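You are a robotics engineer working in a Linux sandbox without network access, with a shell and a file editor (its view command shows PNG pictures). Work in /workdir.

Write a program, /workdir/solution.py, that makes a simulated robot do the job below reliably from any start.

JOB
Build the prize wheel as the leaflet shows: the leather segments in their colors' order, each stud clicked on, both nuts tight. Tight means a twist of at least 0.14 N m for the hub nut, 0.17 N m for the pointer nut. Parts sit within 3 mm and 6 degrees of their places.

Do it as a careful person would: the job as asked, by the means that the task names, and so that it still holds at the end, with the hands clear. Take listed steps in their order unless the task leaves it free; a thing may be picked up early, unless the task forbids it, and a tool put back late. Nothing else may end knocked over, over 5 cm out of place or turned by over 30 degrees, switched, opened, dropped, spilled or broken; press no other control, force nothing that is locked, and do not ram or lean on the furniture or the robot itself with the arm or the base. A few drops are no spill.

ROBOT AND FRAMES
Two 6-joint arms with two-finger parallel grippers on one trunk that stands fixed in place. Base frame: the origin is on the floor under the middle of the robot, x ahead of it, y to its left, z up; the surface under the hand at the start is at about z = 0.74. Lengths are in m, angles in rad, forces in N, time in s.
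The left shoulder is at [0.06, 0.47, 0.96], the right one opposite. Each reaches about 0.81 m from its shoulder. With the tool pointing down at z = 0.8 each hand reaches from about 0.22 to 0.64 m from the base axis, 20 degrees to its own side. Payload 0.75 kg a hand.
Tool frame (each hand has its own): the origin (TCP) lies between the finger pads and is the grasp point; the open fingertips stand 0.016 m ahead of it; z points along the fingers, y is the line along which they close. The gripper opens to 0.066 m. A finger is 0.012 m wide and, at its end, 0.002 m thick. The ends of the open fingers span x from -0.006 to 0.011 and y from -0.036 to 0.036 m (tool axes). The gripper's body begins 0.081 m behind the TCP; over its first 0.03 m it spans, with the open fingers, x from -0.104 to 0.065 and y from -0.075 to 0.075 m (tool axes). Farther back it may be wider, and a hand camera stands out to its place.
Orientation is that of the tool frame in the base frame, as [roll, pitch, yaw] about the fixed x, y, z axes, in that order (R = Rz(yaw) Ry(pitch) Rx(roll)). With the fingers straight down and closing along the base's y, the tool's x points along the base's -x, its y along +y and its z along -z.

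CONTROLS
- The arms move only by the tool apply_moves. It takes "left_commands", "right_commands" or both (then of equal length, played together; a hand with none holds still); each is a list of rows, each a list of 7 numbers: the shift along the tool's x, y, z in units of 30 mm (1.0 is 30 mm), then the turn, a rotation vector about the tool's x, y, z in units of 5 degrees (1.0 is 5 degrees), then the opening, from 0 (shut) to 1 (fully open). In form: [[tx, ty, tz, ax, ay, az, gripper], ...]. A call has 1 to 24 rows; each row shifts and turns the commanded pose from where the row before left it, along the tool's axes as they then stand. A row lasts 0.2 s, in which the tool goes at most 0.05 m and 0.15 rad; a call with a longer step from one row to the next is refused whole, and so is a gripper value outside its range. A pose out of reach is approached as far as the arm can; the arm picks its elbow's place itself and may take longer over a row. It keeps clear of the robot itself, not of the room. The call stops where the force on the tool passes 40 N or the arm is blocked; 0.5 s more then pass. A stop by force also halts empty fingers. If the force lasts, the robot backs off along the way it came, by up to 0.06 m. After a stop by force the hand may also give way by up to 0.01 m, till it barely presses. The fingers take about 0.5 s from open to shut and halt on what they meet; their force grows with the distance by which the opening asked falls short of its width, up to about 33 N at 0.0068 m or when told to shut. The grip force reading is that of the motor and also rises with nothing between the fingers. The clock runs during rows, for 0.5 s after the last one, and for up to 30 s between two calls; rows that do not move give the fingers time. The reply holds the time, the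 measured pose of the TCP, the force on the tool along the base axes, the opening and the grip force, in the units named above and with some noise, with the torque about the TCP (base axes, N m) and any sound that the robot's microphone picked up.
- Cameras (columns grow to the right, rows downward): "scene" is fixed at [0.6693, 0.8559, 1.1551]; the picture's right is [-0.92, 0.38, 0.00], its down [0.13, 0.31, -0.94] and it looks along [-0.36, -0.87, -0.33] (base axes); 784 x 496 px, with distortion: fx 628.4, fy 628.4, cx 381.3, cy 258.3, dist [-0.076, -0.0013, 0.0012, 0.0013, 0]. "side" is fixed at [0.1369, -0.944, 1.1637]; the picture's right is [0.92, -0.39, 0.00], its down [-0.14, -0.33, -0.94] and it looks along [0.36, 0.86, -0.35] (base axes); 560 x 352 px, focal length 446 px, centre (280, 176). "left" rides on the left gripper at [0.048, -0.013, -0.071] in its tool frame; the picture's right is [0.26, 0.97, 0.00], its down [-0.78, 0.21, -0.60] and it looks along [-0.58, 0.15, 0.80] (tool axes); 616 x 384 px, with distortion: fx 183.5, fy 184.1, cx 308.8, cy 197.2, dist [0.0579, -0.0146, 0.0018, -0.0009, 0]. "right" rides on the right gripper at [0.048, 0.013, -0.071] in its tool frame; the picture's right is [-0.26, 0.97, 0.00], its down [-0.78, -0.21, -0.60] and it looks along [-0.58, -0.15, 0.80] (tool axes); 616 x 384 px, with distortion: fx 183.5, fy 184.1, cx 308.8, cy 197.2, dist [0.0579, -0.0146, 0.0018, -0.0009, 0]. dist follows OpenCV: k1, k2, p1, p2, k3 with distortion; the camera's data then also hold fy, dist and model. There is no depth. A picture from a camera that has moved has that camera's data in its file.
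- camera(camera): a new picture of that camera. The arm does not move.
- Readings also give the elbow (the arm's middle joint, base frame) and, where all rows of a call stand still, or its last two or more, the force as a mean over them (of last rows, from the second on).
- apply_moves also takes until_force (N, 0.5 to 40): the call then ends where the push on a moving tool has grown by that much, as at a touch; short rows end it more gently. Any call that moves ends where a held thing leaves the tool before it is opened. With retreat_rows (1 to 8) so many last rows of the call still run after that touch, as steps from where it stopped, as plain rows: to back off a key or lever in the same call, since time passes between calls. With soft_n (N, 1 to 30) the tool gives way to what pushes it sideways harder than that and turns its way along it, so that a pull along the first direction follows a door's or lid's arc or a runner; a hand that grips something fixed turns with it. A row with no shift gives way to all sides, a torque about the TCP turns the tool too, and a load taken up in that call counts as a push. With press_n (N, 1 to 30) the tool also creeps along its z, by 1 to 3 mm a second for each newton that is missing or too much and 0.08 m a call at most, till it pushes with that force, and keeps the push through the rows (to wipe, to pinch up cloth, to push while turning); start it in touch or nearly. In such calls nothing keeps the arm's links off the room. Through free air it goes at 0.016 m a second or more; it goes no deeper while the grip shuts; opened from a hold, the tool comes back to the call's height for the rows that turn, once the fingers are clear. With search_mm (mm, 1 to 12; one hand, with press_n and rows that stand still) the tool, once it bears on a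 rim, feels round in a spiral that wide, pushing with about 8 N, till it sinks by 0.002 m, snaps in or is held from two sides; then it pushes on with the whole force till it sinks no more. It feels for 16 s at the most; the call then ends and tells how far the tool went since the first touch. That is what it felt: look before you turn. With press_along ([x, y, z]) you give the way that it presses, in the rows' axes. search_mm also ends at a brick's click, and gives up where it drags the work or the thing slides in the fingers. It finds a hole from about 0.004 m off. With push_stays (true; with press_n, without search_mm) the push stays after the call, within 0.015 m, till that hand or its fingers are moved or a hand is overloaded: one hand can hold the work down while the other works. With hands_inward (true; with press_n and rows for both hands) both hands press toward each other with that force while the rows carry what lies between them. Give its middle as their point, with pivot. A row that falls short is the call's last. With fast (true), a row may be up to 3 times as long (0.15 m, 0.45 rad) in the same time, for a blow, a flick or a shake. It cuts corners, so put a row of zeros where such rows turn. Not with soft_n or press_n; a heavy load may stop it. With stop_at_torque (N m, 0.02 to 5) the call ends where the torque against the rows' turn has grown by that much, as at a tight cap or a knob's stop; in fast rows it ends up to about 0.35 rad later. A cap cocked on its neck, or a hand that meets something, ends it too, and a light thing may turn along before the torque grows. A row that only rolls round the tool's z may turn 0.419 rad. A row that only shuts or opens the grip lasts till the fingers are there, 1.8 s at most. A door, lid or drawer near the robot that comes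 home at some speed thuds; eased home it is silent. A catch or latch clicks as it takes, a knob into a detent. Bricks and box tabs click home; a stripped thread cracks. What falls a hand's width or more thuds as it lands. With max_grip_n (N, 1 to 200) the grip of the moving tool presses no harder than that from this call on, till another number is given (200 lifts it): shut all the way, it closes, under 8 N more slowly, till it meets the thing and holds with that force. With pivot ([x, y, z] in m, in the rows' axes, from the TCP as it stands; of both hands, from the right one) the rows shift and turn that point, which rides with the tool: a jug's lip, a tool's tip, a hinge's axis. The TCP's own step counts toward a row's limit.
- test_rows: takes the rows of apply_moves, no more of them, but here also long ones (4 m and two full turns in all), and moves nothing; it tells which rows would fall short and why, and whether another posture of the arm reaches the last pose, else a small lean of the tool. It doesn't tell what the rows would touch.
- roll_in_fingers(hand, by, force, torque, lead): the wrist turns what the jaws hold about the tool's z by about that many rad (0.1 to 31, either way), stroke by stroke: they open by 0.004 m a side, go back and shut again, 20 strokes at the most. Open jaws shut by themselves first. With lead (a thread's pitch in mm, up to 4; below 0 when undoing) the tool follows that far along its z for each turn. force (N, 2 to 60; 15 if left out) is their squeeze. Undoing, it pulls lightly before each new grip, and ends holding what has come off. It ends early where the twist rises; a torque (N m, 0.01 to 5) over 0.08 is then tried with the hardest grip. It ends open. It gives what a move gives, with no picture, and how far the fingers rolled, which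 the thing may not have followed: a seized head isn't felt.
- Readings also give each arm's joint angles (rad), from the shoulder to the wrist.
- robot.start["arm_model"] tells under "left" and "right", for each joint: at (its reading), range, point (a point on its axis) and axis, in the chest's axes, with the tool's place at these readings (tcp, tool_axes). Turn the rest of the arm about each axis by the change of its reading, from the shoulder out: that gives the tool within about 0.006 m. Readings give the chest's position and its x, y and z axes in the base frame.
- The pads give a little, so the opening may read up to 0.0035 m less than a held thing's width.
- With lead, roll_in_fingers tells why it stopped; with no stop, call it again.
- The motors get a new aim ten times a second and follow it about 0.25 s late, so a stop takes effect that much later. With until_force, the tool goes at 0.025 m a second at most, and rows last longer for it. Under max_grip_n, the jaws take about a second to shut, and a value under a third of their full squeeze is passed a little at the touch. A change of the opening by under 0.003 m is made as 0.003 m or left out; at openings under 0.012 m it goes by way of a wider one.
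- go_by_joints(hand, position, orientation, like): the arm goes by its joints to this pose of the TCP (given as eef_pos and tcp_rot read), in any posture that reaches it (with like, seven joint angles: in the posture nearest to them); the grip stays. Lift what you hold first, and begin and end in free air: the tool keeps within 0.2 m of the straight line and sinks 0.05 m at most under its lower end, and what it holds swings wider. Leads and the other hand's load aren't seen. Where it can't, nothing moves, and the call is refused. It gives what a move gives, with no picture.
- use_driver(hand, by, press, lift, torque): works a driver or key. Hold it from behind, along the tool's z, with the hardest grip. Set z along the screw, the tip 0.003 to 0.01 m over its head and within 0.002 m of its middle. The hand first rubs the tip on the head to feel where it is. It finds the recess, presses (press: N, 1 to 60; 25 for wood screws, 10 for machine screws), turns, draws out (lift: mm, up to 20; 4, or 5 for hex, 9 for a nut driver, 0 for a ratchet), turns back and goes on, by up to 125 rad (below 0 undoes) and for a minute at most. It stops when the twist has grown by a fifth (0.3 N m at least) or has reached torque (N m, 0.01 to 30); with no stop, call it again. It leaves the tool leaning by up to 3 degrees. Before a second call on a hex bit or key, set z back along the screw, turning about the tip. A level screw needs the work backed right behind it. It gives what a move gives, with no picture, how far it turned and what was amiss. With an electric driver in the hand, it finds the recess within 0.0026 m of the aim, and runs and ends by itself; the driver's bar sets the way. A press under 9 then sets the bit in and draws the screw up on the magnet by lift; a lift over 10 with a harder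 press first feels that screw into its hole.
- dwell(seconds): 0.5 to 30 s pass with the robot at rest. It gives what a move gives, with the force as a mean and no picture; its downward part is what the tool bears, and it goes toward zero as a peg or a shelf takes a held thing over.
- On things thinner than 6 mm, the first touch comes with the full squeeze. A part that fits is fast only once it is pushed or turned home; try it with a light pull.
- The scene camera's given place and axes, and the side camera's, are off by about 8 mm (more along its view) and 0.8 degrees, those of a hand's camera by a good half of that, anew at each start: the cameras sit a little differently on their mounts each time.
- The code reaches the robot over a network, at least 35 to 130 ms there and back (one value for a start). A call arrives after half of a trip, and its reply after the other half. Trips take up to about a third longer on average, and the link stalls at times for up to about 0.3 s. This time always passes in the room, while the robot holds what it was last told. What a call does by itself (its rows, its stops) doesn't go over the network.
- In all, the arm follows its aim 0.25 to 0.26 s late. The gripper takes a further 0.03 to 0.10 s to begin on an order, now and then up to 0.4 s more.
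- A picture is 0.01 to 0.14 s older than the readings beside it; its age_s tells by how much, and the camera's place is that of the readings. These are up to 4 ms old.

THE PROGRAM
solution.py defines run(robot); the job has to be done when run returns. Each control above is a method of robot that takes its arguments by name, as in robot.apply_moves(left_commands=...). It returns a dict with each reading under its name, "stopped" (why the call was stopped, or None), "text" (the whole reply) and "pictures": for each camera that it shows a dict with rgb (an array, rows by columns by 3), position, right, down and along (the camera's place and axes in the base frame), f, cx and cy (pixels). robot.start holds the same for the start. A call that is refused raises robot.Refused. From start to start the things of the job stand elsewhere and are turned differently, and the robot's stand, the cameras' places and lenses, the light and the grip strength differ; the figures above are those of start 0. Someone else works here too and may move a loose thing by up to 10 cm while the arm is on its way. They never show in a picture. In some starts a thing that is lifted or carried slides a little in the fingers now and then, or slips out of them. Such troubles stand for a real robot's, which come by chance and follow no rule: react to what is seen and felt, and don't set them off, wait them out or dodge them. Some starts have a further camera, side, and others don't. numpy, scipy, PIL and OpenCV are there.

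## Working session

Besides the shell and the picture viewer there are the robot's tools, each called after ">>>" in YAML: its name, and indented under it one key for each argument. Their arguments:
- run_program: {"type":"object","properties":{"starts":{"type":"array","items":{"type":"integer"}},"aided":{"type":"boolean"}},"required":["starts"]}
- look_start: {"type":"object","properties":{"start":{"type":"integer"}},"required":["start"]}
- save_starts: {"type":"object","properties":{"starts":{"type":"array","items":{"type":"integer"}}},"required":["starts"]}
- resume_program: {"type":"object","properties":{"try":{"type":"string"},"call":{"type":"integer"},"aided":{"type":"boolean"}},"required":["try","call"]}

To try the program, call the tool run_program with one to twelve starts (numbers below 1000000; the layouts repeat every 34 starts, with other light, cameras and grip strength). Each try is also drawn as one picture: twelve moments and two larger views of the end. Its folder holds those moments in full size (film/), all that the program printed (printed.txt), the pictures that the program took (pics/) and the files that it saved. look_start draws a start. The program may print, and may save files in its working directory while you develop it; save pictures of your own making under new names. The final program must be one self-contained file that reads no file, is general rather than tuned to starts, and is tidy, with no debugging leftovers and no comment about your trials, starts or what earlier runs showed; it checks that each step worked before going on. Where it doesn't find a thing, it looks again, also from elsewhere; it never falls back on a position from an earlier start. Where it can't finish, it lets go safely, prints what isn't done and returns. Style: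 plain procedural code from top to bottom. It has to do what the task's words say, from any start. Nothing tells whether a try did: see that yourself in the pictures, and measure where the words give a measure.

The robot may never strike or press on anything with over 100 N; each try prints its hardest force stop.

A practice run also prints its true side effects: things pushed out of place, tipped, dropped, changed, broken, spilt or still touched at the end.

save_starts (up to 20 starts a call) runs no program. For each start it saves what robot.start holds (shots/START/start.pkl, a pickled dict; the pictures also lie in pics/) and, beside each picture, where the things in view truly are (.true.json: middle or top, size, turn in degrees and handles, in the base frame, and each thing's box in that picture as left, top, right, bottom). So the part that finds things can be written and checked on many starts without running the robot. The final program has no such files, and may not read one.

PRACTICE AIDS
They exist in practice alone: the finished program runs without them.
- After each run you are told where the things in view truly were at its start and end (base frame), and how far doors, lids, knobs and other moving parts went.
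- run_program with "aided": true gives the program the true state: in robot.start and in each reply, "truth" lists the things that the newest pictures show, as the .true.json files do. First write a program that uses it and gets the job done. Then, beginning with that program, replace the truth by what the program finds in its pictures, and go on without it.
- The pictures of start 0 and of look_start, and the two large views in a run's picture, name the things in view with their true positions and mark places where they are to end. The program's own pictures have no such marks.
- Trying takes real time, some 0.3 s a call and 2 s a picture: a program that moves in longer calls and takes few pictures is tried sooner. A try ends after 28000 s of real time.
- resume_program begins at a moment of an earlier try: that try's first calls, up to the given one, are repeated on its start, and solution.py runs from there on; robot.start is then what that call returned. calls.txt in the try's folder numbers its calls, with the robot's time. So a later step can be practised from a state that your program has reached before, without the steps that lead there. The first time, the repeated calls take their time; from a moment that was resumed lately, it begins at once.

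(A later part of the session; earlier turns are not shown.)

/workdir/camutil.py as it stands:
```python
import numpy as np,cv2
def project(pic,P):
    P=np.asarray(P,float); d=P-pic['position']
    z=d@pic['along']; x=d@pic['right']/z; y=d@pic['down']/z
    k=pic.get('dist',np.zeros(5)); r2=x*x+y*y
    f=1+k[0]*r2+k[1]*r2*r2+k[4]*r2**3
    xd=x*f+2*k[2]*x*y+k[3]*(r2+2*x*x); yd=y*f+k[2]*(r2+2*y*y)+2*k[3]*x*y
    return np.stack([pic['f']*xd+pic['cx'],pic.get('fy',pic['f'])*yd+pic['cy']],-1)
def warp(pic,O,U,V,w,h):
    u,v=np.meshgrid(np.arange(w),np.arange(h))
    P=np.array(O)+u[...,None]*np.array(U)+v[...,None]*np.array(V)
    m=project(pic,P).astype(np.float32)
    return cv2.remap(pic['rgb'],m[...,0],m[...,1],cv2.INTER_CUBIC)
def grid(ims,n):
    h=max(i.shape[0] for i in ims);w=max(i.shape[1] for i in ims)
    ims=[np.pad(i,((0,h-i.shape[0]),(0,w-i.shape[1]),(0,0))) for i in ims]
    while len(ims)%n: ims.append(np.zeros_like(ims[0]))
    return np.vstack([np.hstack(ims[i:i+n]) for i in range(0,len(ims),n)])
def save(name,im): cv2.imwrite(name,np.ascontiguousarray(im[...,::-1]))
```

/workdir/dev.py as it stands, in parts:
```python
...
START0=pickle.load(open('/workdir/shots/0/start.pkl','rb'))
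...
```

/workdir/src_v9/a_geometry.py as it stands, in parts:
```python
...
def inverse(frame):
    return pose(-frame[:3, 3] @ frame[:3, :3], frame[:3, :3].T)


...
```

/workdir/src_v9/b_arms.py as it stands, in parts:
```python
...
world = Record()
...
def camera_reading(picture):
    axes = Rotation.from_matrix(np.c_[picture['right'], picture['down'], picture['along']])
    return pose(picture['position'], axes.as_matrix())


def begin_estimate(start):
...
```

View /workdir/runs/040_start378/film.png

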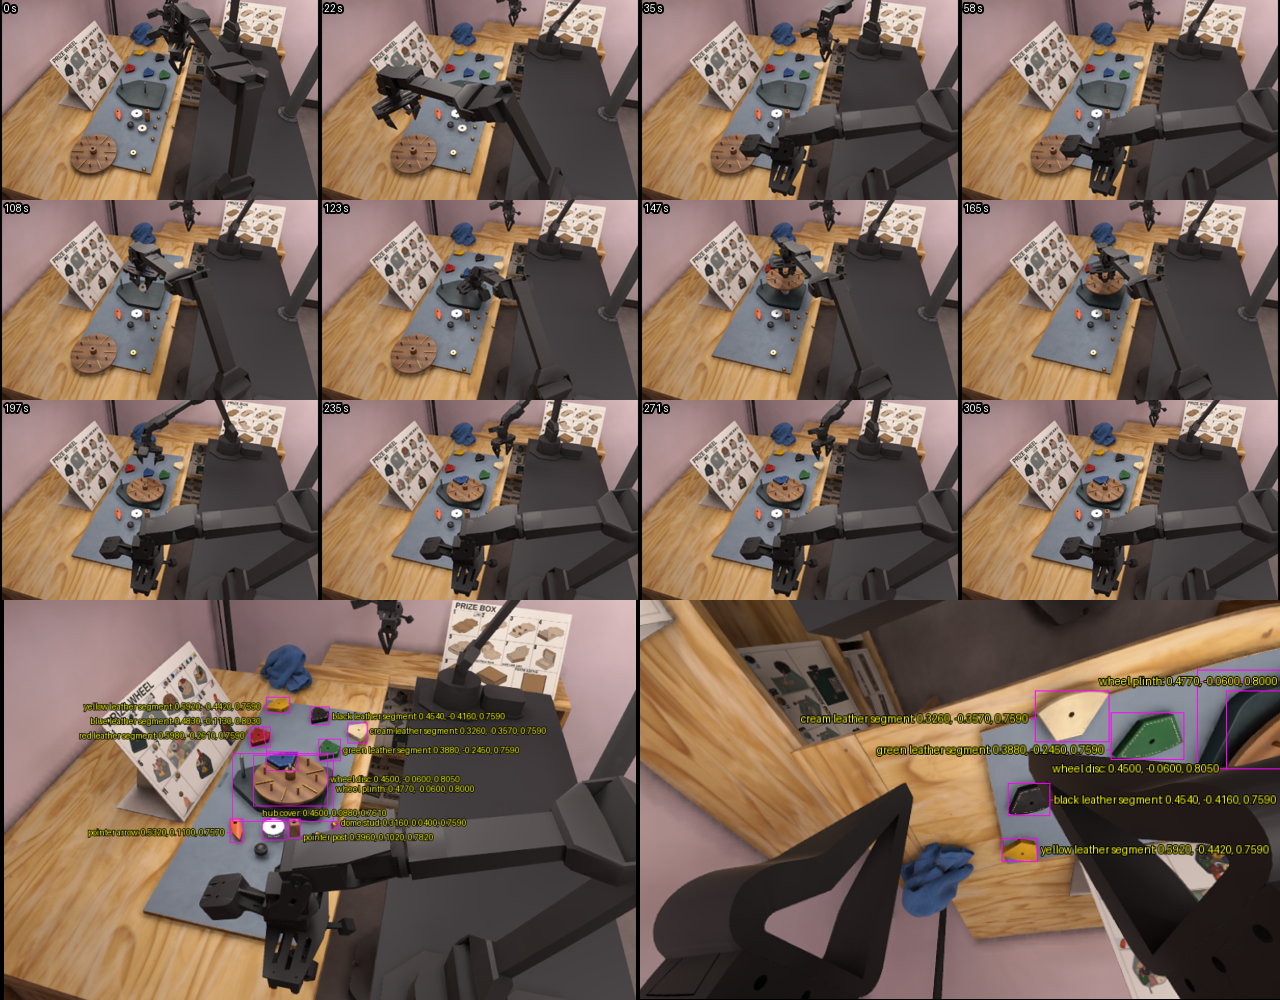

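View /workdir/runs/040_start393/film.png

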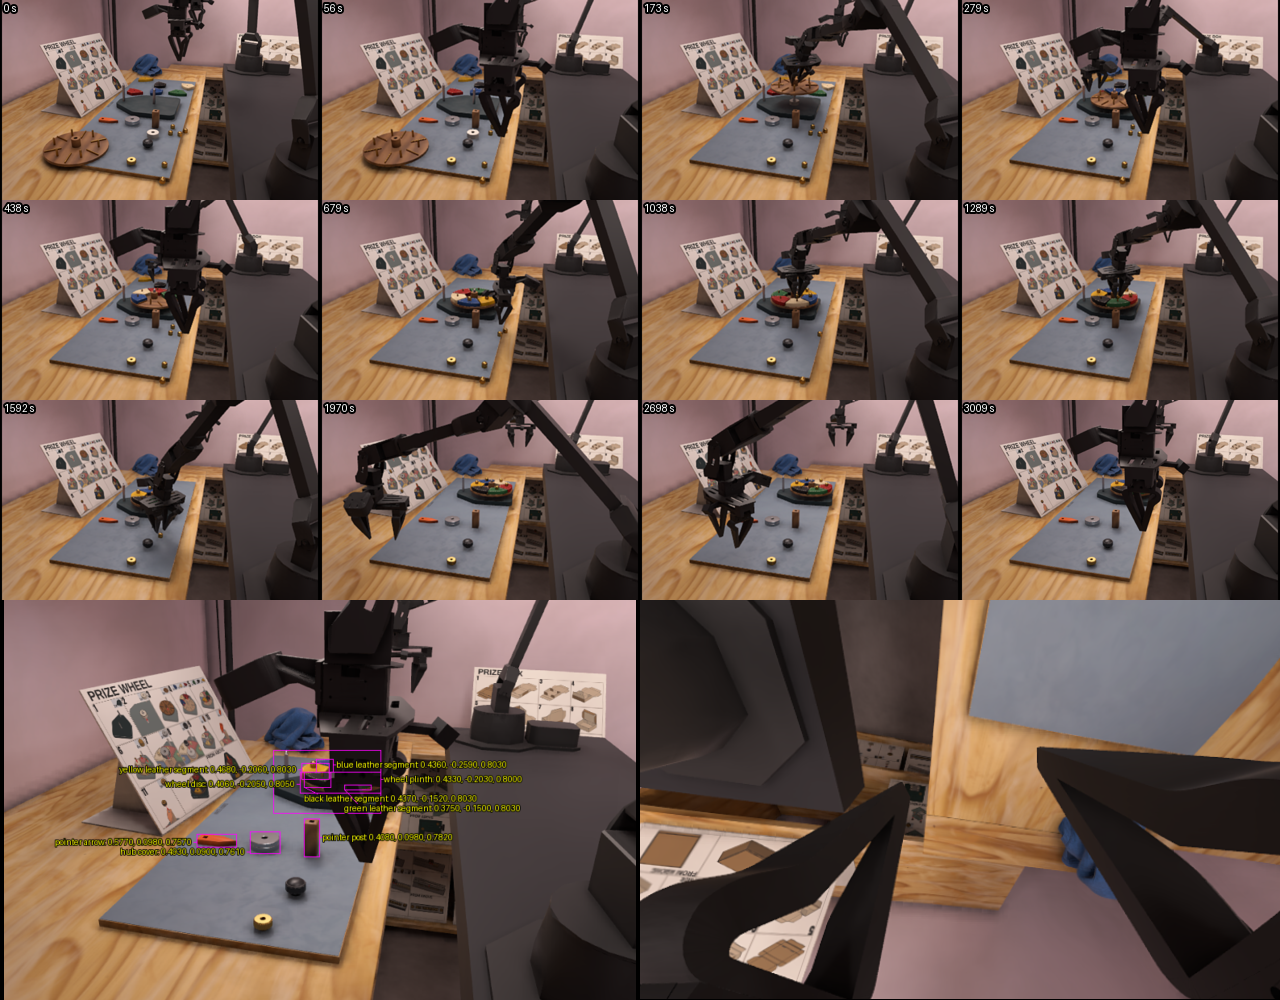

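```bash
cd /workdir; cat > t124.py <<'E'
from dev import *
import json
begin_estimate(START0)
run,lo,hi=sys.argv[1],int(sys.argv[2]),int(sys.argv[3])
fs=sorted([f for f in glob.glob('runs/%s/pics/*.json'%run) if 'left' in f or 'right' in f],key=lambda f:int(os.path.basename(f).split('_')[0]))
for f in fs:
    n=int(os.path.basename(f).split('_')[0])
    if lo<=n<=hi:
        h=world.hands['left' if 'left' in f else 'right']; T=camera_reading(json.load(open(f)))@inverse(h.mount)
        print(os.path.basename(f),T[:3,3],T[:3,2].round(2))
E
python3 t124.py 040_start378 0 9999; python3 t124.py 040_start393 1150 9999
```

```text
000_left.json [0.274 0.097 1.066] [-0.01  0.02 -1.  ]
000_right.json [ 0.361 -0.21   1.003] [-0.01 -0.02 -1.  ]
004_left.json [0.29  0.051 0.958] [ 0.  0. -1.]
006_left.json [0.369 0.011 0.969] [ 0.03 -0.05 -1.  ]
008_left.json [0.463 0.09  0.963] [ 0.07 -0.06 -1.  ]
012_left.json [0.519 0.219 0.947] [-0.01  0.01 -1.  ]
016_left.json [0.561 0.348 0.951] [ 0.   -0.01 -1.  ]
018_left.json [0.451 0.391 0.96 ] [ 0.01 -0.   -1.  ]
021_left.json [0.309 0.37  0.961] [ 0.  0. -1.]
025_right.json [ 0.286 -0.149  0.96 ] [-0. -0. -1.]
027_right.json [ 0.372 -0.11   0.969] [ 0.   -0.01 -1.  ]
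029_right.json [ 0.461 -0.192  0.959] [-0.  0. -1.]
033_right.json [ 0.521 -0.318  0.952] [ 0.01  0.   -1.  ]
037_right.json [ 0.558 -0.449  0.95 ] [-0.  0. -1.]
039_right.json [ 0.452 -0.492  0.961] [ 0.01 -0.   -1.  ]
042_right.json [ 0.309 -0.469  0.962] [-0. -0. -1.]
045_left.json [0.411 0.166 0.821] [-0.47  0.06 -0.88]
047_left.json [0.415 0.165 0.784] [-0.47  0.05 -0.88]
054_left.json [0.407 0.167 0.792] [-0.48  0.06 -0.88]
058_left.json [ 0.442 -0.062  0.884] [ 0.44 -0.29 -0.85]
061_left.json [ 0.443 -0.06   0.856] [ 0.43 -0.28 -0.86]
068_left.json [ 0.442 -0.06   0.788] [ 0.42 -0.28 -0.86]
072_left.json [ 0.443 -0.062  0.834] [ 0.41 -0.27 -0.87]
076_left.json [0.556 0.323 0.845] [ 0.41 -0.11 -0.9 ]
078_left.json [0.555 0.323 0.805] [ 0.42 -0.12 -0.9 ]
083_left.json [0.552 0.323 0.809] [ 0.4  -0.11 -0.91]
085_left.json [ 0.446 -0.061  0.894] [ 0.23 -0.34 -0.91]
092_left.json [ 0.449 -0.062  0.87 ] [ 0.23 -0.34 -0.91]
101_left.json [ 0.451 -0.063  0.873] [ 0.24 -0.34 -0.91]
115_left.json [ 0.449 -0.061  0.818] [ 0.22 -0.34 -0.91]
119_left.json [ 0.45  -0.064  0.866] [ 0.23 -0.35 -0.91]
123_right.json [ 0.481 -0.245  0.829] [-0.   -0.03 -1.  ]
126_right.json [ 0.483 -0.244  0.79 ] [-0.   -0.02 -1.  ]
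138_right.json [ 0.481 -0.242  0.8  ] [-0.01 -0.03 -1.  ]
140_right.json [ 0.489 -0.113  0.868] [-0.   -0.04 -1.  ]
144_right.json [ 0.489 -0.114  0.841] [-0.   -0.04 -1.  ]
148_right.json [ 0.489 -0.114  0.814] [-0.01 -0.05 -1.  ]
152_right.json [ 0.489 -0.113  0.855] [-0.01 -0.05 -1.  ]
155_right.json [ 0.312 -0.357  0.842] [-0.01 -0.03 -1.  ]
157_right.json [ 0.321 -0.389  0.841] [-0.01 -0.02 -1.  ]
159_right.json [ 0.311 -0.341  0.839] [-0.01 -0.03 -1.  ]
162_right.json [ 0.323 -0.376  0.841] [-0.01 -0.02 -1.  ]
164_right.json [ 0.31  -0.344  0.839] [-0.01 -0.03 -1.  ]
166_right.json [ 0.324 -0.38   0.842] [-0.01 -0.02 -1.  ]
169_right.json [ 0.309 -0.343  0.839] [-0.01 -0.02 -1.  ]
171_right.json [ 0.324 -0.378  0.841] [-0.01 -0.02 -1.  ]
173_right.json [ 0.311 -0.343  0.839] [-0.01 -0.02 -1.  ]
176_right.json [ 0.324 -0.38   0.841] [-0.01 -0.02 -1.  ]
178_right.json [ 0.308 -0.342  0.84 ] [-0.01 -0.02 -1.  ]
180_right.json [ 0.324 -0.377  0.841] [-0.01 -0.03 -1.  ]
1150_right.json [ 0.458 -0.155  0.937] [ 0.05 -0.03 -1.  ]
1153_right.json [ 0.589 -0.084  0.858] [ 0.37  0.2  -0.91]
1155_right.json [ 0.589 -0.106  0.817] [ 0.38  0.21 -0.9 ]
1157_right.json [ 0.609 -0.117  0.858] [ 0.37  0.2  -0.91]
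1161_right.json [ 0.254 -0.072  0.817] [ 0.06 -0.01 -1.  ]
1163_right.json [ 0.257 -0.106  0.819] [ 0.06 -0.01 -1.  ]
1165_right.json [ 0.286 -0.089  0.818] [ 0.05 -0.01 -1.  ]
1169_right.json [ 0.421 -0.182  0.887] [ 0.05 -0.03 -1.  ]
1171_right.json [ 0.409 -0.212  0.888] [ 0.05 -0.03 -1.  ]
1173_right.json [ 0.443 -0.212  0.889] [ 0.05 -0.04 -1.  ]
1176_right.json [ 0.385 -0.171  0.857] [ 0.05 -0.03 -1.  ]
1178_right.json [ 0.376 -0.204  0.856] [ 0.05 -0.03 -1.  ]
1180_right.json [ 0.411 -0.2    0.835] [ 0.05 -0.03 -1.  ]
1183_right.json [ 0.398 -0.196  0.835] [ 0.04 -0.03 -1.  ]
1185_right.json [ 0.386 -0.229  0.856] [ 0.06 -0.03 -1.  ]
1187_right.json [ 0.419 -0.226  0.837] [ 0.04 -0.03 -1.  ]
1192_left.json [0.289 0.052 0.958] [-0.01  0.01 -1.  ]
1194_left.json [0.372 0.014 0.969] [ 0.04 -0.04 -1.  ]
1196_left.json [0.462 0.091 0.959] [ 0.04 -0.05 -1.  ]
1199_left.json [0.517 0.222 0.946] [-0.02  0.02 -1.  ]
1202_left.json [0.56  0.348 0.95 ] [-0.01 -0.   -1.  ]
1204_left.json [0.449 0.39  0.958] [-0.01  0.01 -1.  ]
1206_left.json [0.309 0.368 0.958] [-0.01  0.   -1.  ]
1209_right.json [ 0.291 -0.145  0.956] [ 0.06 -0.03 -1.  ]
1211_right.json [ 0.372 -0.105  0.966] [ 0.05 -0.03 -1.  ]
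1213_right.json [ 0.462 -0.19   0.956] [ 0.05 -0.04 -1.  ]
1216_right.json [ 0.519 -0.316  0.948] [ 0.04 -0.05 -1.  ]
1219_right.json [ 0.561 -0.449  0.948] [ 0.02 -0.06 -1.  ]
1221_right.json [ 0.449 -0.489  0.96 ] [ 0.02 -0.06 -1.  ]
1223_right.json [ 0.313 -0.475  0.957] [ 0.02 -0.06 -1.  ]
1226_left.json [0.49  0.389 0.781] [-0.02 -0.01 -1.  ]
1229_left.json [0.458 0.383 0.784] [-0.02  0.01 -1.  ]
1232_left.json [0.484 0.358 0.777] [-0.02 -0.   -1.  ]
1235_left.json [0.602 0.392 0.784] [-0.02  0.   -1.  ]
1238_left.json [0.573 0.38  0.781] [-0.02 -0.   -1.  ]
1242_left.json [0.595 0.358 0.78 ] [-0.02  0.01 -1.  ]
1245_left.json [0.491 0.395 0.781] [-0.02 -0.   -1.  ]
1248_left.json [0.459 0.38  0.78 ] [-0.02  0.   -1.  ]
1251_left.json [0.483 0.36  0.783] [-0.02  0.   -1.  ]
1254_left.json [0.601 0.392 0.781] [-0.02  0.   -1.  ]
1257_left.json [0.572 0.379 0.782] [-0.02 -0.   -1.  ]
1260_left.json [0.595 0.359 0.78 ] [-0.01  0.01 -1.  ]
1263_left.json [0.291 0.051 0.961] [-0.01  0.01 -1.  ]
1265_left.json [0.376 0.014 0.967] [ 0.03 -0.04 -1.  ]
1267_left.json [0.459 0.093 0.957] [ 0.04 -0.04 -1.  ]
1270_left.json [0.521 0.22  0.951] [-0.01  0.01 -1.  ]
1273_left.json [0.558 0.349 0.947] [-0.02 -0.   -1.  ]
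1275_left.json [0.448 0.39  0.957] [-0.01  0.   -1.  ]
1277_left.json [0.311 0.368 0.957] [-0.01  0.01 -1.  ]
1280_right.json [ 0.29  -0.146  0.957] [ 0.07 -0.02 -1.  ]
1282_right.json [ 0.371 -0.108  0.965] [ 0.06 -0.03 -1.  ]
1284_right.json [ 0.462 -0.187  0.956] [ 0.05 -0.05 -1.  ]
1288_right.json [ 0.521 -0.316  0.948] [ 0.04 -0.04 -1.  ]
1291_right.json [ 0.559 -0.45   0.95 ] [ 0.02 -0.06 -1.  ]
1293_right.json [ 0.449 -0.49   0.958] [ 0.03 -0.05 -1.  ]
1295_right.json [ 0.311 -0.471  0.957] [ 0.02 -0.06 -1.  ]
1298_left.json [0.495 0.392 0.782] [-0.01 -0.   -1.  ]
1301_left.json [0.46  0.385 0.782] [-0.02  0.   -1.  ]
1304_left.json [0.483 0.359 0.781] [-0.02  0.01 -1.  ]
1307_left.json [0.492 0.382 0.813] [-0.66  0.02 -0.75]
1310_left.json [0.494 0.401 0.782] [-0.01  0.   -1.  ]
1313_left.json [0.46  0.386 0.783] [-0.02 -0.   -1.  ]
1316_left.json [0.485 0.363 0.78 ] [-0.02  0.01 -1.  ]
1319_left.json [0.492 0.4   0.868] [-0.01  0.   -1.  ]
1321_left.json [0.46  0.387 0.867] [-0.02  0.   -1.  ]
1323_left.json [0.484 0.363 0.867] [-0.02  0.   -1.  ]
1326_left.json [0.491 0.395 0.78 ] [-0.02  0.   -1.  ]
1329_left.json [0.46  0.381 0.781] [-0.02 -0.01 -1.  ]
1332_left.json [0.484 0.358 0.781] [-0.02  0.01 -1.  ]
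1336_left.json [0.603 0.395 0.781] [-0.01  0.   -1.  ]
1339_left.json [0.573 0.381 0.781] [-0.02  0.   -1.  ]
1342_left.json [0.596 0.357 0.782] [-0.02  0.   -1.  ]
1346_right.json [ 0.421 -0.182  0.891] [ 0.06 -0.03 -1.  ]
1348_right.json [ 0.409 -0.211  0.888] [ 0.05 -0.03 -1.  ]
1350_right.json [ 0.444 -0.212  0.891] [ 0.05 -0.04 -1.  ]
1353_right.json [ 0.384 -0.173  0.857] [ 0.05 -0.03 -1.  ]
1355_right.json [ 0.374 -0.205  0.855] [ 0.06 -0.03 -1.  ]
1357_right.json [ 0.408 -0.201  0.835] [ 0.04 -0.02 -1.  ]
1360_right.json [ 0.43  -0.126  0.849] [ 0.05 -0.03 -1.  ]
1362_right.json [ 0.423 -0.158  0.85 ] [ 0.06 -0.03 -1.  ]
1364_right.json [ 0.455 -0.157  0.85 ] [ 0.04 -0.03 -1.  ]
1368_left.json [0.29  0.052 0.959] [-0.01  0.01 -1.  ]
1370_left.json [0.372 0.011 0.968] [ 0.03 -0.04 -1.  ]
1372_left.json [0.462 0.093 0.955] [ 0.03 -0.04 -1.  ]
1375_left.json [0.519 0.222 0.952] [-0.01  0.01 -1.  ]
1378_left.json [0.563 0.348 0.949] [-0.01  0.01 -1.  ]
1381_left.json [0.447 0.39  0.959] [-0.02  0.01 -1.  ]
1383_left.json [0.31  0.369 0.958] [-0.02  0.   -1.  ]
1386_right.json [ 0.292 -0.147  0.956] [ 0.06 -0.03 -1.  ]
1388_right.json [ 0.372 -0.106  0.963] [ 0.05 -0.03 -1.  ]
1390_right.json [ 0.46  -0.19   0.959] [ 0.06 -0.05 -1.  ]
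1393_right.json [ 0.521 -0.316  0.948] [ 0.05 -0.04 -1.  ]
1396_right.json [ 0.559 -0.45   0.949] [ 0.02 -0.07 -1.  ]
1398_right.json [ 0.449 -0.49   0.959] [ 0.03 -0.06 -1.  ]
1400_right.json [ 0.313 -0.471  0.959] [ 0.01 -0.06 -1.  ]
1403_left.json [0.491 0.392 0.779] [-0.02 -0.   -1.  ]
1406_left.json [0.46  0.383 0.782] [-0.01  0.01 -1.  ]
1409_left.json [0.484 0.357 0.78 ] [-0.02  0.   -1.  ]
1412_left.json [0.603 0.393 0.783] [-0.02  0.   -1.  ]
1415_left.json [0.572 0.382 0.781] [-0.01 -0.   -1.  ]
1418_left.json [0.595 0.358 0.781] [-0.02  0.01 -1.  ]
1421_left.json [0.492 0.394 0.781] [-0.02 -0.   -1.  ]
1424_left.json [0.461 0.382 0.781] [-0.02  0.   -1.  ]
1428_left.json [0.481 0.359 0.779] [-0.02  0.   -1.  ]
1431_left.json [0.491 0.383 0.816] [-0.65 -0.   -0.76]
1434_left.json [0.494 0.399 0.781] [-0.02  0.   -1.  ]
1437_left.json [0.46  0.385 0.78 ] [-0.01 -0.   -1.  ]
1440_left.json [0.484 0.363 0.783] [-0.02  0.01 -1.  ]
1443_left.json [0.492 0.398 0.865] [-0.01  0.   -1.  ]
1445_left.json [0.463 0.386 0.87 ] [-0.02 -0.   -1.  ]
1447_left.json [0.485 0.362 0.867] [-0.02  0.01 -1.  ]
1450_left.json [0.491 0.397 0.782] [-0.01  0.   -1.  ]
1453_left.json [0.458 0.381 0.779] [-0.02  0.   -1.  ]
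1456_left.json [0.484 0.359 0.781] [-0.02  0.01 -1.  ]
1459_left.json [0.603 0.394 0.781] [-0.02  0.   -1.  ]
1462_left.json [0.574 0.38  0.781] [-0.02 -0.   -1.  ]
1465_left.json [0.595 0.357 0.78 ] [-0.02  0.01 -1.  ]
1469_right.json [ 0.419 -0.183  0.887] [ 0.05 -0.04 -1.  ]
1471_right.json [ 0.412 -0.213  0.89 ] [ 0.05 -0.03 -1.  ]
1473_right.json [ 0.444 -0.212  0.89 ] [ 0.05 -0.04 -1.  ]
1476_right.json [ 0.431 -0.128  0.848] [ 0.05 -0.03 -1.  ]
1479_right.json [ 0.426 -0.159  0.853] [ 0.06 -0.03 -1.  ]
1481_right.json [ 0.453 -0.158  0.847] [ 0.05 -0.03 -1.  ]
1484_right.json [ 0.386 -0.172  0.856] [ 0.05 -0.03 -1.  ]
1486_right.json [ 0.374 -0.205  0.855] [ 0.05 -0.03 -1.  ]
1488_right.json [ 0.407 -0.203  0.835] [ 0.05 -0.03 -1.  ]
1492_left.json [0.288 0.051 0.956] [-0.01  0.02 -1.  ]
1494_left.json [0.372 0.014 0.968] [ 0.03 -0.05 -1.  ]
1496_left.json [0.462 0.092 0.958] [ 0.05 -0.04 -1.  ]
1499_left.json [0.517 0.222 0.948] [-0.02  0.01 -1.  ]
1502_left.json [0.559 0.348 0.949] [-0.02  0.   -1.  ]
1504_left.json [0.449 0.39  0.955] [-0.01  0.01 -1.  ]
1506_left.json [0.31  0.369 0.959] [-0.02  0.01 -1.  ]
1509_right.json [ 0.292 -0.146  0.955] [ 0.06 -0.03 -1.  ]
1511_right.json [ 0.369 -0.107  0.967] [ 0.06 -0.03 -1.  ]
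1513_right.json [ 0.463 -0.188  0.956] [ 0.05 -0.05 -1.  ]
1516_right.json [ 0.52  -0.317  0.946] [ 0.04 -0.04 -1.  ]
1519_right.json [ 0.559 -0.451  0.949] [ 0.02 -0.06 -1.  ]
1521_right.json [ 0.453 -0.49   0.957] [ 0.03 -0.05 -1.  ]
1523_right.json [ 0.309 -0.473  0.961] [ 0.02 -0.06 -1.  ]
1526_left.json [0.494 0.393 0.782] [-0.02  0.01 -1.  ]
1529_left.json [0.459 0.382 0.78 ] [-0.02 -0.   -1.  ]
1532_left.json [0.483 0.358 0.782] [-0.02  0.01 -1.  ]
1535_left.json [0.488 0.378 0.815] [-0.28  0.01 -0.96]
1539_left.json [0.497 0.397 0.784] [-0.02  0.01 -1.  ]
1542_left.json [0.462 0.383 0.777] [-0.02 -0.   -1.  ]
1545_left.json [0.486 0.36  0.782] [-0.02  0.01 -1.  ]
1548_left.json [0.489 0.377 0.815] [-0.58  0.05 -0.81]
1551_left.json [0.495 0.394 0.78 ] [-0.02 -0.   -1.  ]
1554_left.json [0.459 0.379 0.783] [-0.02  0.   -1.  ]
1557_left.json [0.482 0.356 0.78 ] [-0.02  0.01 -1.  ]
1560_left.json [0.491 0.383 0.816] [-0.44  0.   -0.9 ]
1563_left.json [0.49  0.401 0.782] [-0.01 -0.   -1.  ]
1566_left.json [0.464 0.385 0.781] [-0.02  0.   -1.  ]
1569_left.json [0.483 0.363 0.781] [-0.02  0.   -1.  ]
1572_left.json [0.494 0.4   0.867] [-0.02  0.01 -1.  ]
1574_left.json [0.461 0.386 0.868] [-0.02 -0.   -1.  ]
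1576_left.json [0.485 0.363 0.867] [-0.02  0.01 -1.  ]
1579_left.json [0.491 0.395 0.778] [-0.02  0.   -1.  ]
1582_left.json [0.461 0.381 0.783] [-0.01  0.   -1.  ]
1585_left.json [0.481 0.358 0.781] [-0.02  0.   -1.  ]
1588_left.json [0.602 0.397 0.783] [-0.01  0.01 -1.  ]
1591_left.json [0.57  0.384 0.78 ] [-0.02 -0.   -1.  ]
1594_left.json [0.596 0.359 0.781] [-0.01  0.01 -1.  ]
1599_right.json [ 0.423 -0.184  0.887] [ 0.05 -0.04 -1.  ]
1601_right.json [ 0.41  -0.212  0.889] [ 0.05 -0.04 -1.  ]
1603_right.json [ 0.442 -0.212  0.89 ] [ 0.04 -0.03 -1.  ]
1606_right.json [ 0.432 -0.127  0.852] [ 0.06 -0.03 -1.  ]
1608_right.json [ 0.423 -0.159  0.847] [ 0.05 -0.03 -1.  ]
1610_right.json [ 0.454 -0.155  0.849] [ 0.05 -0.04 -1.  ]
1613_right.json [ 0.383 -0.172  0.854] [ 0.05 -0.03 -1.  ]
1615_right.json [ 0.377 -0.204  0.855] [ 0.05 -0.03 -1.  ]
1617_right.json [ 0.408 -0.2    0.836] [ 0.05 -0.03 -1.  ]
1621_left.json [0.287 0.051 0.957] [-0.01  0.01 -1.  ]
1623_left.json [0.373 0.014 0.969] [ 0.03 -0.04 -1.  ]
1625_left.json [0.46  0.09  0.959] [ 0.04 -0.04 -1.  ]
1628_left.json [0.52  0.222 0.949] [-0.01  0.01 -1.  ]
1631_left.json [0.56  0.347 0.947] [-0.02  0.   -1.  ]
1633_left.json [0.448 0.39  0.957] [-0.01  0.   -1.  ]
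1635_left.json [0.31  0.368 0.959] [-0.02  0.   -1.  ]
1638_right.json [ 0.291 -0.145  0.954] [ 0.06 -0.03 -1.  ]
1640_right.json [ 0.37  -0.108  0.967] [ 0.06 -0.03 -1.  ]
1642_right.json [ 0.462 -0.189  0.956] [ 0.05 -0.05 -1.  ]
1645_right.json [ 0.52  -0.316  0.946] [ 0.04 -0.05 -1.  ]
1648_right.json [ 0.559 -0.449  0.949] [ 0.02 -0.06 -1.  ]
1650_right.json [ 0.448 -0.49   0.958] [ 0.03 -0.06 -1.  ]
1652_right.json [ 0.312 -0.474  0.959] [ 0.01 -0.06 -1.  ]
1655_left.json [0.495 0.393 0.782] [-0.01 -0.   -1.  ]
1658_left.json [0.46  0.385 0.781] [-0.02  0.01 -1.  ]
1662_left.json [0.482 0.357 0.784] [-0.02  0.   -1.  ]
1665_left.json [0.484 0.377 0.815] [-0.02  0.   -1.  ]
```

```bash
cd /workdir; wc -l src/*.py; cat src/g_plan.py
```

```text
   211 src/a_geometry.py
   158 src/b_arms.py
   177 src/c_edges.py
   256 src/d_search.py
    87 src/d_tiny.py
   139 src/e_survey.py
   270 src/f_motion.py
   327 src/g_plan.py
   402 src/h_handling.py
   396 src/i_job.py
   146 src/j_run.py
  2569 total


# ---------------------------------------------------------------- choosing grips and places

# Where the pads take each kind of part (mm), and the tool's yaws that fit it (degrees; None for any).
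GRIPS = {'plinth': ((0, 0, 36), None), 'bush': ((0, 0, 8), None), 'disc': ((0, 0, 22), None),
         'segment': ((-3.3, 0, 7), (90, 270)), 'stud': ((0, 0, 6.5), None), 'cover': ((0, 0, 8), None),
         'hub nut': ((0, 0, 12), None), 'post': ((0, 0, 36), (0, 90, 180, 270)), 'arrow': ((10, 0, 6.2), (0, 180)),
         'pointer nut': ((0, 0, 10.5), None)}
FINGERTIP = BLADE[:2] * [MM, 0, MM]
ROOMY_RANGE = JOINT_RANGE + [[0, 0, 0, 0.25, 0, 0.1], [-0.1, -0.05, -0.1, -0.25, -0.1, -0.1]]
UTMOST_RANGE = ROOMY_RANGE + 0.05 * STRETCH + [[0] * 6, [0, 0.035, 0, 0, 0, 0]]
EASY_SPAN = 0.55
PRESS_OPENING = 4 * MM
TRUNK = np.array([0.185, np.inf, 0.89])


def skin(shape, spacing):
    """Points along all edges of a shape."""
    return np.vstack([np.linspace(*ends, int(norm(ends[1] - ends[0]) / spacing) + 2) for ends in shape.ends])


BARE_FINGER, BARE_BODY = solid([BLADE, KNUCKLE, FINGER_ROOT]), solid([BODY])
FINGER_SKIN, BODY_SKIN = skin(BARE_FINGER, 4 * MM), skin(BARE_BODY, 10 * MM)
MAT_CORE = solid([prism(mirrored([(163, 418), (-163, 418)]), 0, 8)])


def distance_to(shape, frame, points):
    """How near points come to a shape, up to 2 cm."""
    points, nearest = carry(inverse(frame), points), 0.02
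    for hull in shape.hulls:
        near = points[norm(points - hull.middle) < hull.radius + 0.02]
        if len(near):
            nearest = min(nearest, (near @ hull.planes[:, :3].T + hull.planes[:, 3]).max(1).min())
    return nearest


def room(tool, opening, skip=None):
    """The least distance of the gripper from things. Table and mat, which may be touched, count as smaller."""
    pieces = [(BARE_FINGER, frame, FINGER_SKIN) for frame in finger_frames(tool, opening)]
    pieces.append((BARE_BODY, tool, BODY_SKIN))
    points = np.vstack([carry(frame, spots) for _, frame, spots in pieces])
    nearest = points[:, 2].min() - TABLE + 4 * MM
    for thing in world.things.values():
        frame = place(thing)
        if thing.kind == 'mat':
            distance = distance_to(MAT_CORE, frame, points)
            nearest = min(nearest, max(distance, 1.5 * MM + distance / 4))
        elif thing is not skip and norm(middle(thing) - tool[:3, 3]) < thing.shape.radius + 0.2:
            corners = carry(frame, thing.shape.points)
            nearest = min(nearest, distance_to(thing.shape, frame, points),
                          *(distance_to(shape, piece, corners) for shape, piece, _ in pieces))
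    return nearest


def crowding(tool, opening, skip=None, turn=0.0):
    """How cramped the gripper is, with the wheel turned by an angle; infinite if it touches."""
    disc = world.things['disc']
    present, disc.local = disc.local, turned(disc.local, turn)
    free = room(tool, opening, skip)
    disc.local = present
    return np.inf if free < 1 * MM else np.interp(free / MM, (1, 2, 5), (3.5, 1.2, 0))


def strain(hand, tool, bounds=ROOMY_RANGE):
    """How awkward a pose is for the arm; infinite if it or the way up from it is out of reach."""
    joints = joints_at(hand, tool)
    if (joints < bounds[0]).any() or (joints > bounds[1]).any():
        return np.inf
    if not reachable(hand, raised(tool, 0.03), 0.1) or (carry(tool, GRIPPER_CORNERS) < TRUNK).all(1).any():
        return np.inf
    return 0.1 * joints[5] ** 2 + 0.5 * joints[3] ** 2 + 3 * max(0, 0.95 - joints[2]) + 20 * max(0, joints[1] - 1.05)


def option(frame, cost=0.0, turn=0.0):
    """A pose to choose, with its cost and the turn of the wheel that it needs."""
    return Record(frame=frame, cost=cost, turn=turn)


def failures_at(tool):
    """How often a grip has failed at about this pose."""
    return sum(norm(gap(tool, failed) / np.repeat([0.012, 0.15], 3)) < 1 for failed in world.failed_grips)


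def cheapest(hand, options, opening, skip, limit, bounds=ROOMY_RANGE):
    """The tool pose with the lowest cost under a limit, counting strain, crowding and failed grips."""
    best = None
    rated = [option(choice.frame, choice.cost + strain(hand, choice.frame, bounds), choice.turn)
             for choice in options if choice.cost < limit]
    for choice in sorted(rated, key=lambda choice: choice.cost):
        if choice.cost >= limit:
            break
        choice.cost += crowding(choice.frame, opening, skip, choice.turn) + 1.5 * failures_at(choice.frame)
        if choice.cost < limit:
            best, limit = choice, choice.cost
    return best


def pads_at(point, axes, floor, aside=0.0):
    """The tool with its pads at or beside a point, or as much higher as keeps its tips off a floor."""
    point = point + aside * axes[:, 0]
    tips = (FINGERTIP - PAD) @ axes[2] + point[2]
    return pose(point - axes @ PAD + max(0, floor + 2 * MM - tips.min()) * Z, axes)


def tips_on(point, axes):
    """The tool with its fingertips resting on a point."""
    return pose(point - axes @ FINGERTIP.mean(0) + np.ptp(FINGERTIP @ axes[2]) / 2 * Z, axes)


def approach_opening(thing):
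    return min(thing.shape.width + 14 * MM, FULL_OPENING)


def release_opening(thing):
    return thing.shape.width + 8 * MM


def leeway(thing):
    """How far off its middle a part may be gripped, to keep clear of what is next to it."""
    return (0, -2 * MM, 2 * MM) if thing.kind == 'stud' else (0,)


def plan_move(thing, places, most_tilt=45, keep_turn=False, bounds=ROOMY_RANGE):
    """The best hand and grip with which an upright thing gets to one of some places, or None."""
    along_mat = heading((inverse(place(thing)) @ place(world.things['mat']))[:3, 0]) / DEG
    point, yaws = np.array(GRIPS[thing.kind][0]) * MM, GRIPS[thing.kind][1] or along_mat + np.arange(0, 360, 18)
    groups = [[yaw] for yaw in yaws] if keep_turn or thing.shape.symmetry == 1 else [yaws]
    tilts = sorted(range(-most_tilt, most_tilt + 1, 5), key=abs)
    best, limit = None, np.inf
    for tilt, hand, group, aside in itertools.product(tilts, world.hands.values(), groups, leeway(thing)):
        grips = [pads_at(point, tool_axes(yaw * DEG, tilt * DEG), 0, aside) for yaw in group]
        starts = [option(place(thing) @ grip, max(tilt / 15, -tilt / 20) + 0.5 * bool(aside)) for grip in grips]
        start = cheapest(hand, starts, approach_opening(thing), None, limit, bounds)
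        if start:
            ends = [option(end.frame @ grip, start.cost + end.cost, end.turn) for end in places for grip in grips]
            end = cheapest(hand, ends, release_opening(thing), thing, limit)
            if end:
                grip, limit = inverse(place(thing)) @ start.frame, end.cost
                best = Record(hand=hand, grip=grip, target=end.frame @ inverse(grip), turn=end.turn, cost=end.cost,
                              tilt=tilt)
    return best


def footprint(thing):
    return carry(place(thing), thing.shape.points)


def clearance(skip, *reserved):
    """A function that tells how far points on the table are from things and from reserved areas."""
    free = np.ones((400, 250), np.uint8)
    others = [footprint(thing) for thing in world.things.values() if thing.kind != 'mat' and thing not in skip]
    for points in (*others, *reserved):
        cells = (points[:, :2] + [0, 0.8]) / CELL
        cv2.fillConvexPoly(free, cv2.convexHull(cells.round().astype(np.int32)), 0)
    distances = cv2.distanceTransform(free, cv2.DIST_L2, 5) * CELL

    def at(points):
        cells = np.clip((points[..., :2] + [0, 0.8]) / CELL, 0, [249, 399]).round().astype(int)
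        return distances[cells[..., 1], cells[..., 0]]
    return at


def free_places(thing, receiver, giver, *reserved):
    """Places on the mat where one hand can leave a thing upright for another."""
    radius = norm((thing.shape.points - thing.shape.middle)[:, :2]).max()
    points = np.array([(x, y, MAT) for x in np.arange(0.28, 0.62, 0.01) for y in np.arange(-0.5, 0.5, 0.01)])
    free = clearance([thing], *reserved)(points) - radius
    costs = ((0.04 - free).clip(0) / 0.02 + (span(receiver, points) - EASY_SPAN).clip(0) / 0.01
             + (span(giver, points) - EASY_SPAN).clip(0) / 0.05 + norm(points - place(thing)[:3, 3]) / 0.5
             + ~on_mat(points, radius + 0.025) * 0.5)
    costs[(free < 8 * MM) | ~on_mat(points, min(radius + 0.01, 0.04))] = np.inf
    places = []
    while len(places) < 5 and costs.min() < np.inf:
        places.append((points[costs.argmin()], costs.min()))
        costs[norm(points - places[-1][0]) < 0.035] = np.inf
    yaws = np.arange(0, 360, 30) * DEG if thing.shape.symmetry in (1, 4) else [0.0]
    return [option(rested(thing.shape, spin(yaw * Z), point), cost) for point, cost in places for yaw in yaws]


def strain_to_right(hand, frame):
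    """How awkward the grip would be that sets a part upright from a pose on its side."""
    if lean(frame) < 60 * DEG:
        return 0.0
    return min(strain(hand, pose(frame[:3, 3], tool_axes(heading(way * frame[:3, 2]), -way * 45 * DEG)))
               for way in (1, -1))


def plan_righting(thing, *reserved):
    """A grip and a place with which a tumbled part gets upright, or else onto its side in the open; or None."""
    frame = place(thing)
    point = carry(frame, np.array(GRIPS[thing.kind][0]) * MM)
    hand, floor = nearest_hand(point), footprint(thing)[:, 2].min()
    lines = [frame[:3, :3] @ spin(yaw * DEG * Z) @ Y for yaw in GRIPS[thing.kind][1] or range(0, 360, 10)]
    flattest = min(abs(across[2]) for across in lines)
    yaws = {round(heading(across) / DEG - 90) for across in lines if abs(across[2]) < flattest + 0.03}
    if thing.kind == 'stud' and abs(frame[2, 2]) < 0.3:
        yaws |= {round(heading(frame[:3, 2]) / DEG + side) for side in (-90, 90)}
    spots = {tuple(end.frame[:2, 3]): end for end in free_places(thing, hand, hand, *reserved)}.values()
    choices = []
    for yaw, aside, first, last in itertools.product(yaws, leeway(thing), range(-45, 46, 5), range(-45, 46, 5)):
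        tool = pads_at(point, tool_axes(yaw * DEG, first * DEG), floor, aside)
        left = np.arccos(np.clip(tool_axes(0, last * DEG)[2] @ tool[:3, :3].T @ frame[:3, 2], -1, 1)) / DEG
        if left < 27 or 65 < left < 110:
            cost = max(0, left - 12) / 6 if left < 27 else 9 + max(0, left - 88) / 5
            cost += (first ** 2 + last ** 2) / 1500 + 0.5 * bool(aside)
            choices.append((cost, (yaw, aside, first), last, tool))
    best, limit, starts = None, np.inf, {}
    for cost, key, last, tool in sorted(choices, key=lambda choice: choice[0]):
        if key not in starts:
            starts[key] = cheapest(hand, [option(tool)], approach_opening(thing), None, limit - cost)
        if starts[key]:
            grip = inverse(frame) @ tool
            ends = [option(set_on_floor(thing, grip, pose(end.frame[:3, 3], tool_axes(way * DEG, last * DEG))),
                           cost + starts[key].cost + end.cost)
                    for end in spots for way in range(0, 360, 30) if cost + end.cost < limit]
            for end in ends:
                end.cost += strain_to_right(hand, end.frame @ inverse(grip))
            end = cheapest(hand, ends, release_opening(thing), thing, limit)
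            if end:
                best, limit = Record(hand=hand, grip=grip, target=end.frame @ inverse(grip), cost=end.cost), end.cost
    return best


def set_on_floor(thing, grip, tool):
    """The tool raised or lowered until its tips or the thing in its grip meet the floor."""
    points = np.vstack([carry(tool @ inverse(grip), thing.shape.points), carry(tool, FINGERTIP)])
    return raised(tool, floor_height(tool[:3, 3]) - points[:, 2].min())


def plan_dial(turn):
    """The hand and the poses with which shut fingertips turn the wheel by an angle, or None."""
    disc, best, limit = world.things['disc'], None, np.inf
    shares = np.linspace(0, 1, 2 * int(abs(turn) / 0.25) + 3)
    segments = [thing.local[:3, 3] for thing in world.things.values()
                if thing.kind == 'segment' and thing.parent is disc]
    for tilt, hand, sector, side in itertools.product(range(0, 40, 8), world.hands.values(), range(6), (17, -17)):
        point = spin((60 * sector + side) * DEG * Z) @ [0.078, 0, 7.8 * MM]
        point[2] += 14 * MM * any(norm(point - segment) < 0.035 for segment in segments)
        points = [carry(turned(place(disc), share * turn), point) for share in shares]
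        way = outward(hand, points[len(points) // 2])
        tools = [tips_on(point, tool_axes(way, tilt * DEG)) for point in points]
        cost = tilt / 15 + max(strain(hand, tool) for tool in tools) + hand.name.startswith('l') * 0.1
        for share, tool in zip(shares, tools):
            if cost < limit:
                cost += crowding(raised(tool, 6 * MM), 0, None, share * turn) / len(tools)
        if cost < limit:
            best, limit = Record(hand=hand, tools=tools, opening=0), cost
    return best


def plan_press(stud):
    """The hand, its pose and the turn of the wheel with which the fingertips bear on a stud, or None."""
    disc, best = world.things['disc'], None
    for hand in world.hands.values():
        options = []
        for turn, tilt, twist in itertools.product(np.arange(-150, 181, 30) * DEG, range(0, 21, 4), (0, -90, 90)):
            top = carry(turned(place(disc), turn) @ stud.local, stud.shape.height * Z)
            axes = tool_axes(outward(hand, top) + twist * DEG, tilt * DEG, outward(hand, top))
            options.append(option(tips_on(top, axes), tilt / 10 + (3 + abs(turn)) * bool(turn), turn))
        choice = cheapest(hand, options, PRESS_OPENING, stud, best.cost if best else np.inf)
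        if choice:
            best, choice.hand = choice, hand
    return best


def plan_slide(thing):
    """The hand and the poses with which two fingertips slide a flat part to where it is easier to grip, or None."""
    frame, free = place(thing), clearance([thing])
    top = carry(frame, np.array([*GRIPS[thing.kind][0][:2], 0]) * MM + thing.shape.height * Z)
    hand, outline, opening = nearest_hand(top), skin(thing.shape, 0.01), 0.014
    inner = carry(frame, outline[on_mat(carry(frame, outline), 2 * MM)])
    if lean(frame) > 8 * DEG and 5 < len(inner) < len(outline):
        # A part that has tipped off the mat comes level again when its inner end is pressed.
        frame = pose([*frame[:2, 3], MAT], same_turn(np.eye(4), frame)[:3, :3])
        top, opening = np.r_[inner.mean(0)[:2], MAT + thing.shape.height], 8 * MM
    way, least = outward(hand, top), min(free(carry(frame, outline)).min(), 6 * MM)
    grips = [pads_at(np.array(GRIPS[thing.kind][0]) * MM, tool_axes(yaw * DEG, tilt * DEG), 0)
             for yaw in GRIPS[thing.kind][1] or [0, 60, 120] for tilt in (-30, -15, 0, 15, 30)]

    def trouble(frame):
        wrists = np.array([carry(frame @ grip, -LINKS[2] * Z) for grip in grips])
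        return max(span(hand, wrists).min(), 0.5) - 2 * min(free(carry(frame, outline)).min(), 0.015)

    choices = []
    for length, bearing, turn in itertools.product((0, 0.02, 0.04, 0.07), range(0, 360, 30), (-35, -20, 0, 20, 35)):
        moves = [pose(top + share * length * spin(bearing * DEG * Z)[:, 0], spin(share * turn * DEG * Z)) @ pose(-top)
                 for share in np.linspace(0, 1, 6)]
        swept = np.array([carry(move @ frame, outline) for move in moves])
        climbs = (on_mat(swept) & (swept[..., 2] < MAT - 3 * MM)).sum(1)
        if free(swept).min() >= least and climbs.max() <= climbs[0] + 2 and in_work_area(swept[-1]).all():
            if on_mat(carry(moves[-1], top), 0.01) or not on_mat(top):
                choices.append((trouble(moves[-1] @ frame) + 0.05 * length, turn, moves))
    for cost, turn, moves in sorted(choices, key=lambda choice: choice[0])[:40]:
        for tilt in range(0, 50, 5):
            tools = [move @ tips_on(top, tool_axes(way - turn * DEG / 2, tilt * DEG)) for move in moves]
            if cost < trouble(frame) and all(strain(hand, tool) + crowding(tool, opening, thing) < 4 for tool in tools):
                return Record(hand=hand, tools=tools, opening=opening)
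    return None


def plan_drag(handle, rate, fixed):
    """A move of the plinth by a handle on its spindle, with the parts that are in its way; or None.

    rate tells the cost of places for spindle and pointer pin. The things in fixed stay where they are.
    """
    plinth, things = world.things['plinth'], list(world.things.values())
    frame, shares = place(plinth), np.linspace(0.1, 1, 10)
    outline = carry(frame, skin(solid([plinth.shape.hulls[0].points / MM]), 0.01))
    corners = carry(frame, plinth.shape.hulls[0].points)
    loose = {thing: clearance(things, footprint(thing)) for thing in things
             if thing.kind not in ('mat', 'plinth') and not thing.mounted}
    shifts = np.array([(x, y, 0) for x in np.arange(-0.2, 0.1, 0.01) for y in np.arange(-0.3, 0.3, 0.01)] + [0 * Z])
    costs = rate(frame[:3, 3] + shifts, carry(frame, POINTER_PIN * X) + shifts) + norm(shifts) / 0.3
    choices = []
    for shift, cost in zip(shifts, costs):
        if cost < costs[-1] - 0.5 and (on_mat(corners + shift, -0.01) >= on_mat(corners, -0.01)).all():
            swept, margins = outline + shares[:, None, None] * shift, 0.01 + 0.1 * shares * norm(shift)
            in_way = [thing for thing, free in loose.items()
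                      if (free(swept).min(1) < np.minimum(free(outline).min() - CELL, margins)).any()]
            choices.append((cost + sum(np.inf if thing in fixed else 1.5 for thing in in_way), shift, in_way))
    for cost, shift, in_way in sorted(choices, key=lambda choice: choice[0]):
        plan = cost < costs[-1] - 0.5 and plan_move(handle, [option(pose(shift) @ place(handle))], 35, keep_turn=True)
        if plan:
            plan.shift, plan.in_way, plan.lane = shift, in_way, np.vstack([corners, corners + shift])
            return plan
    return None
```

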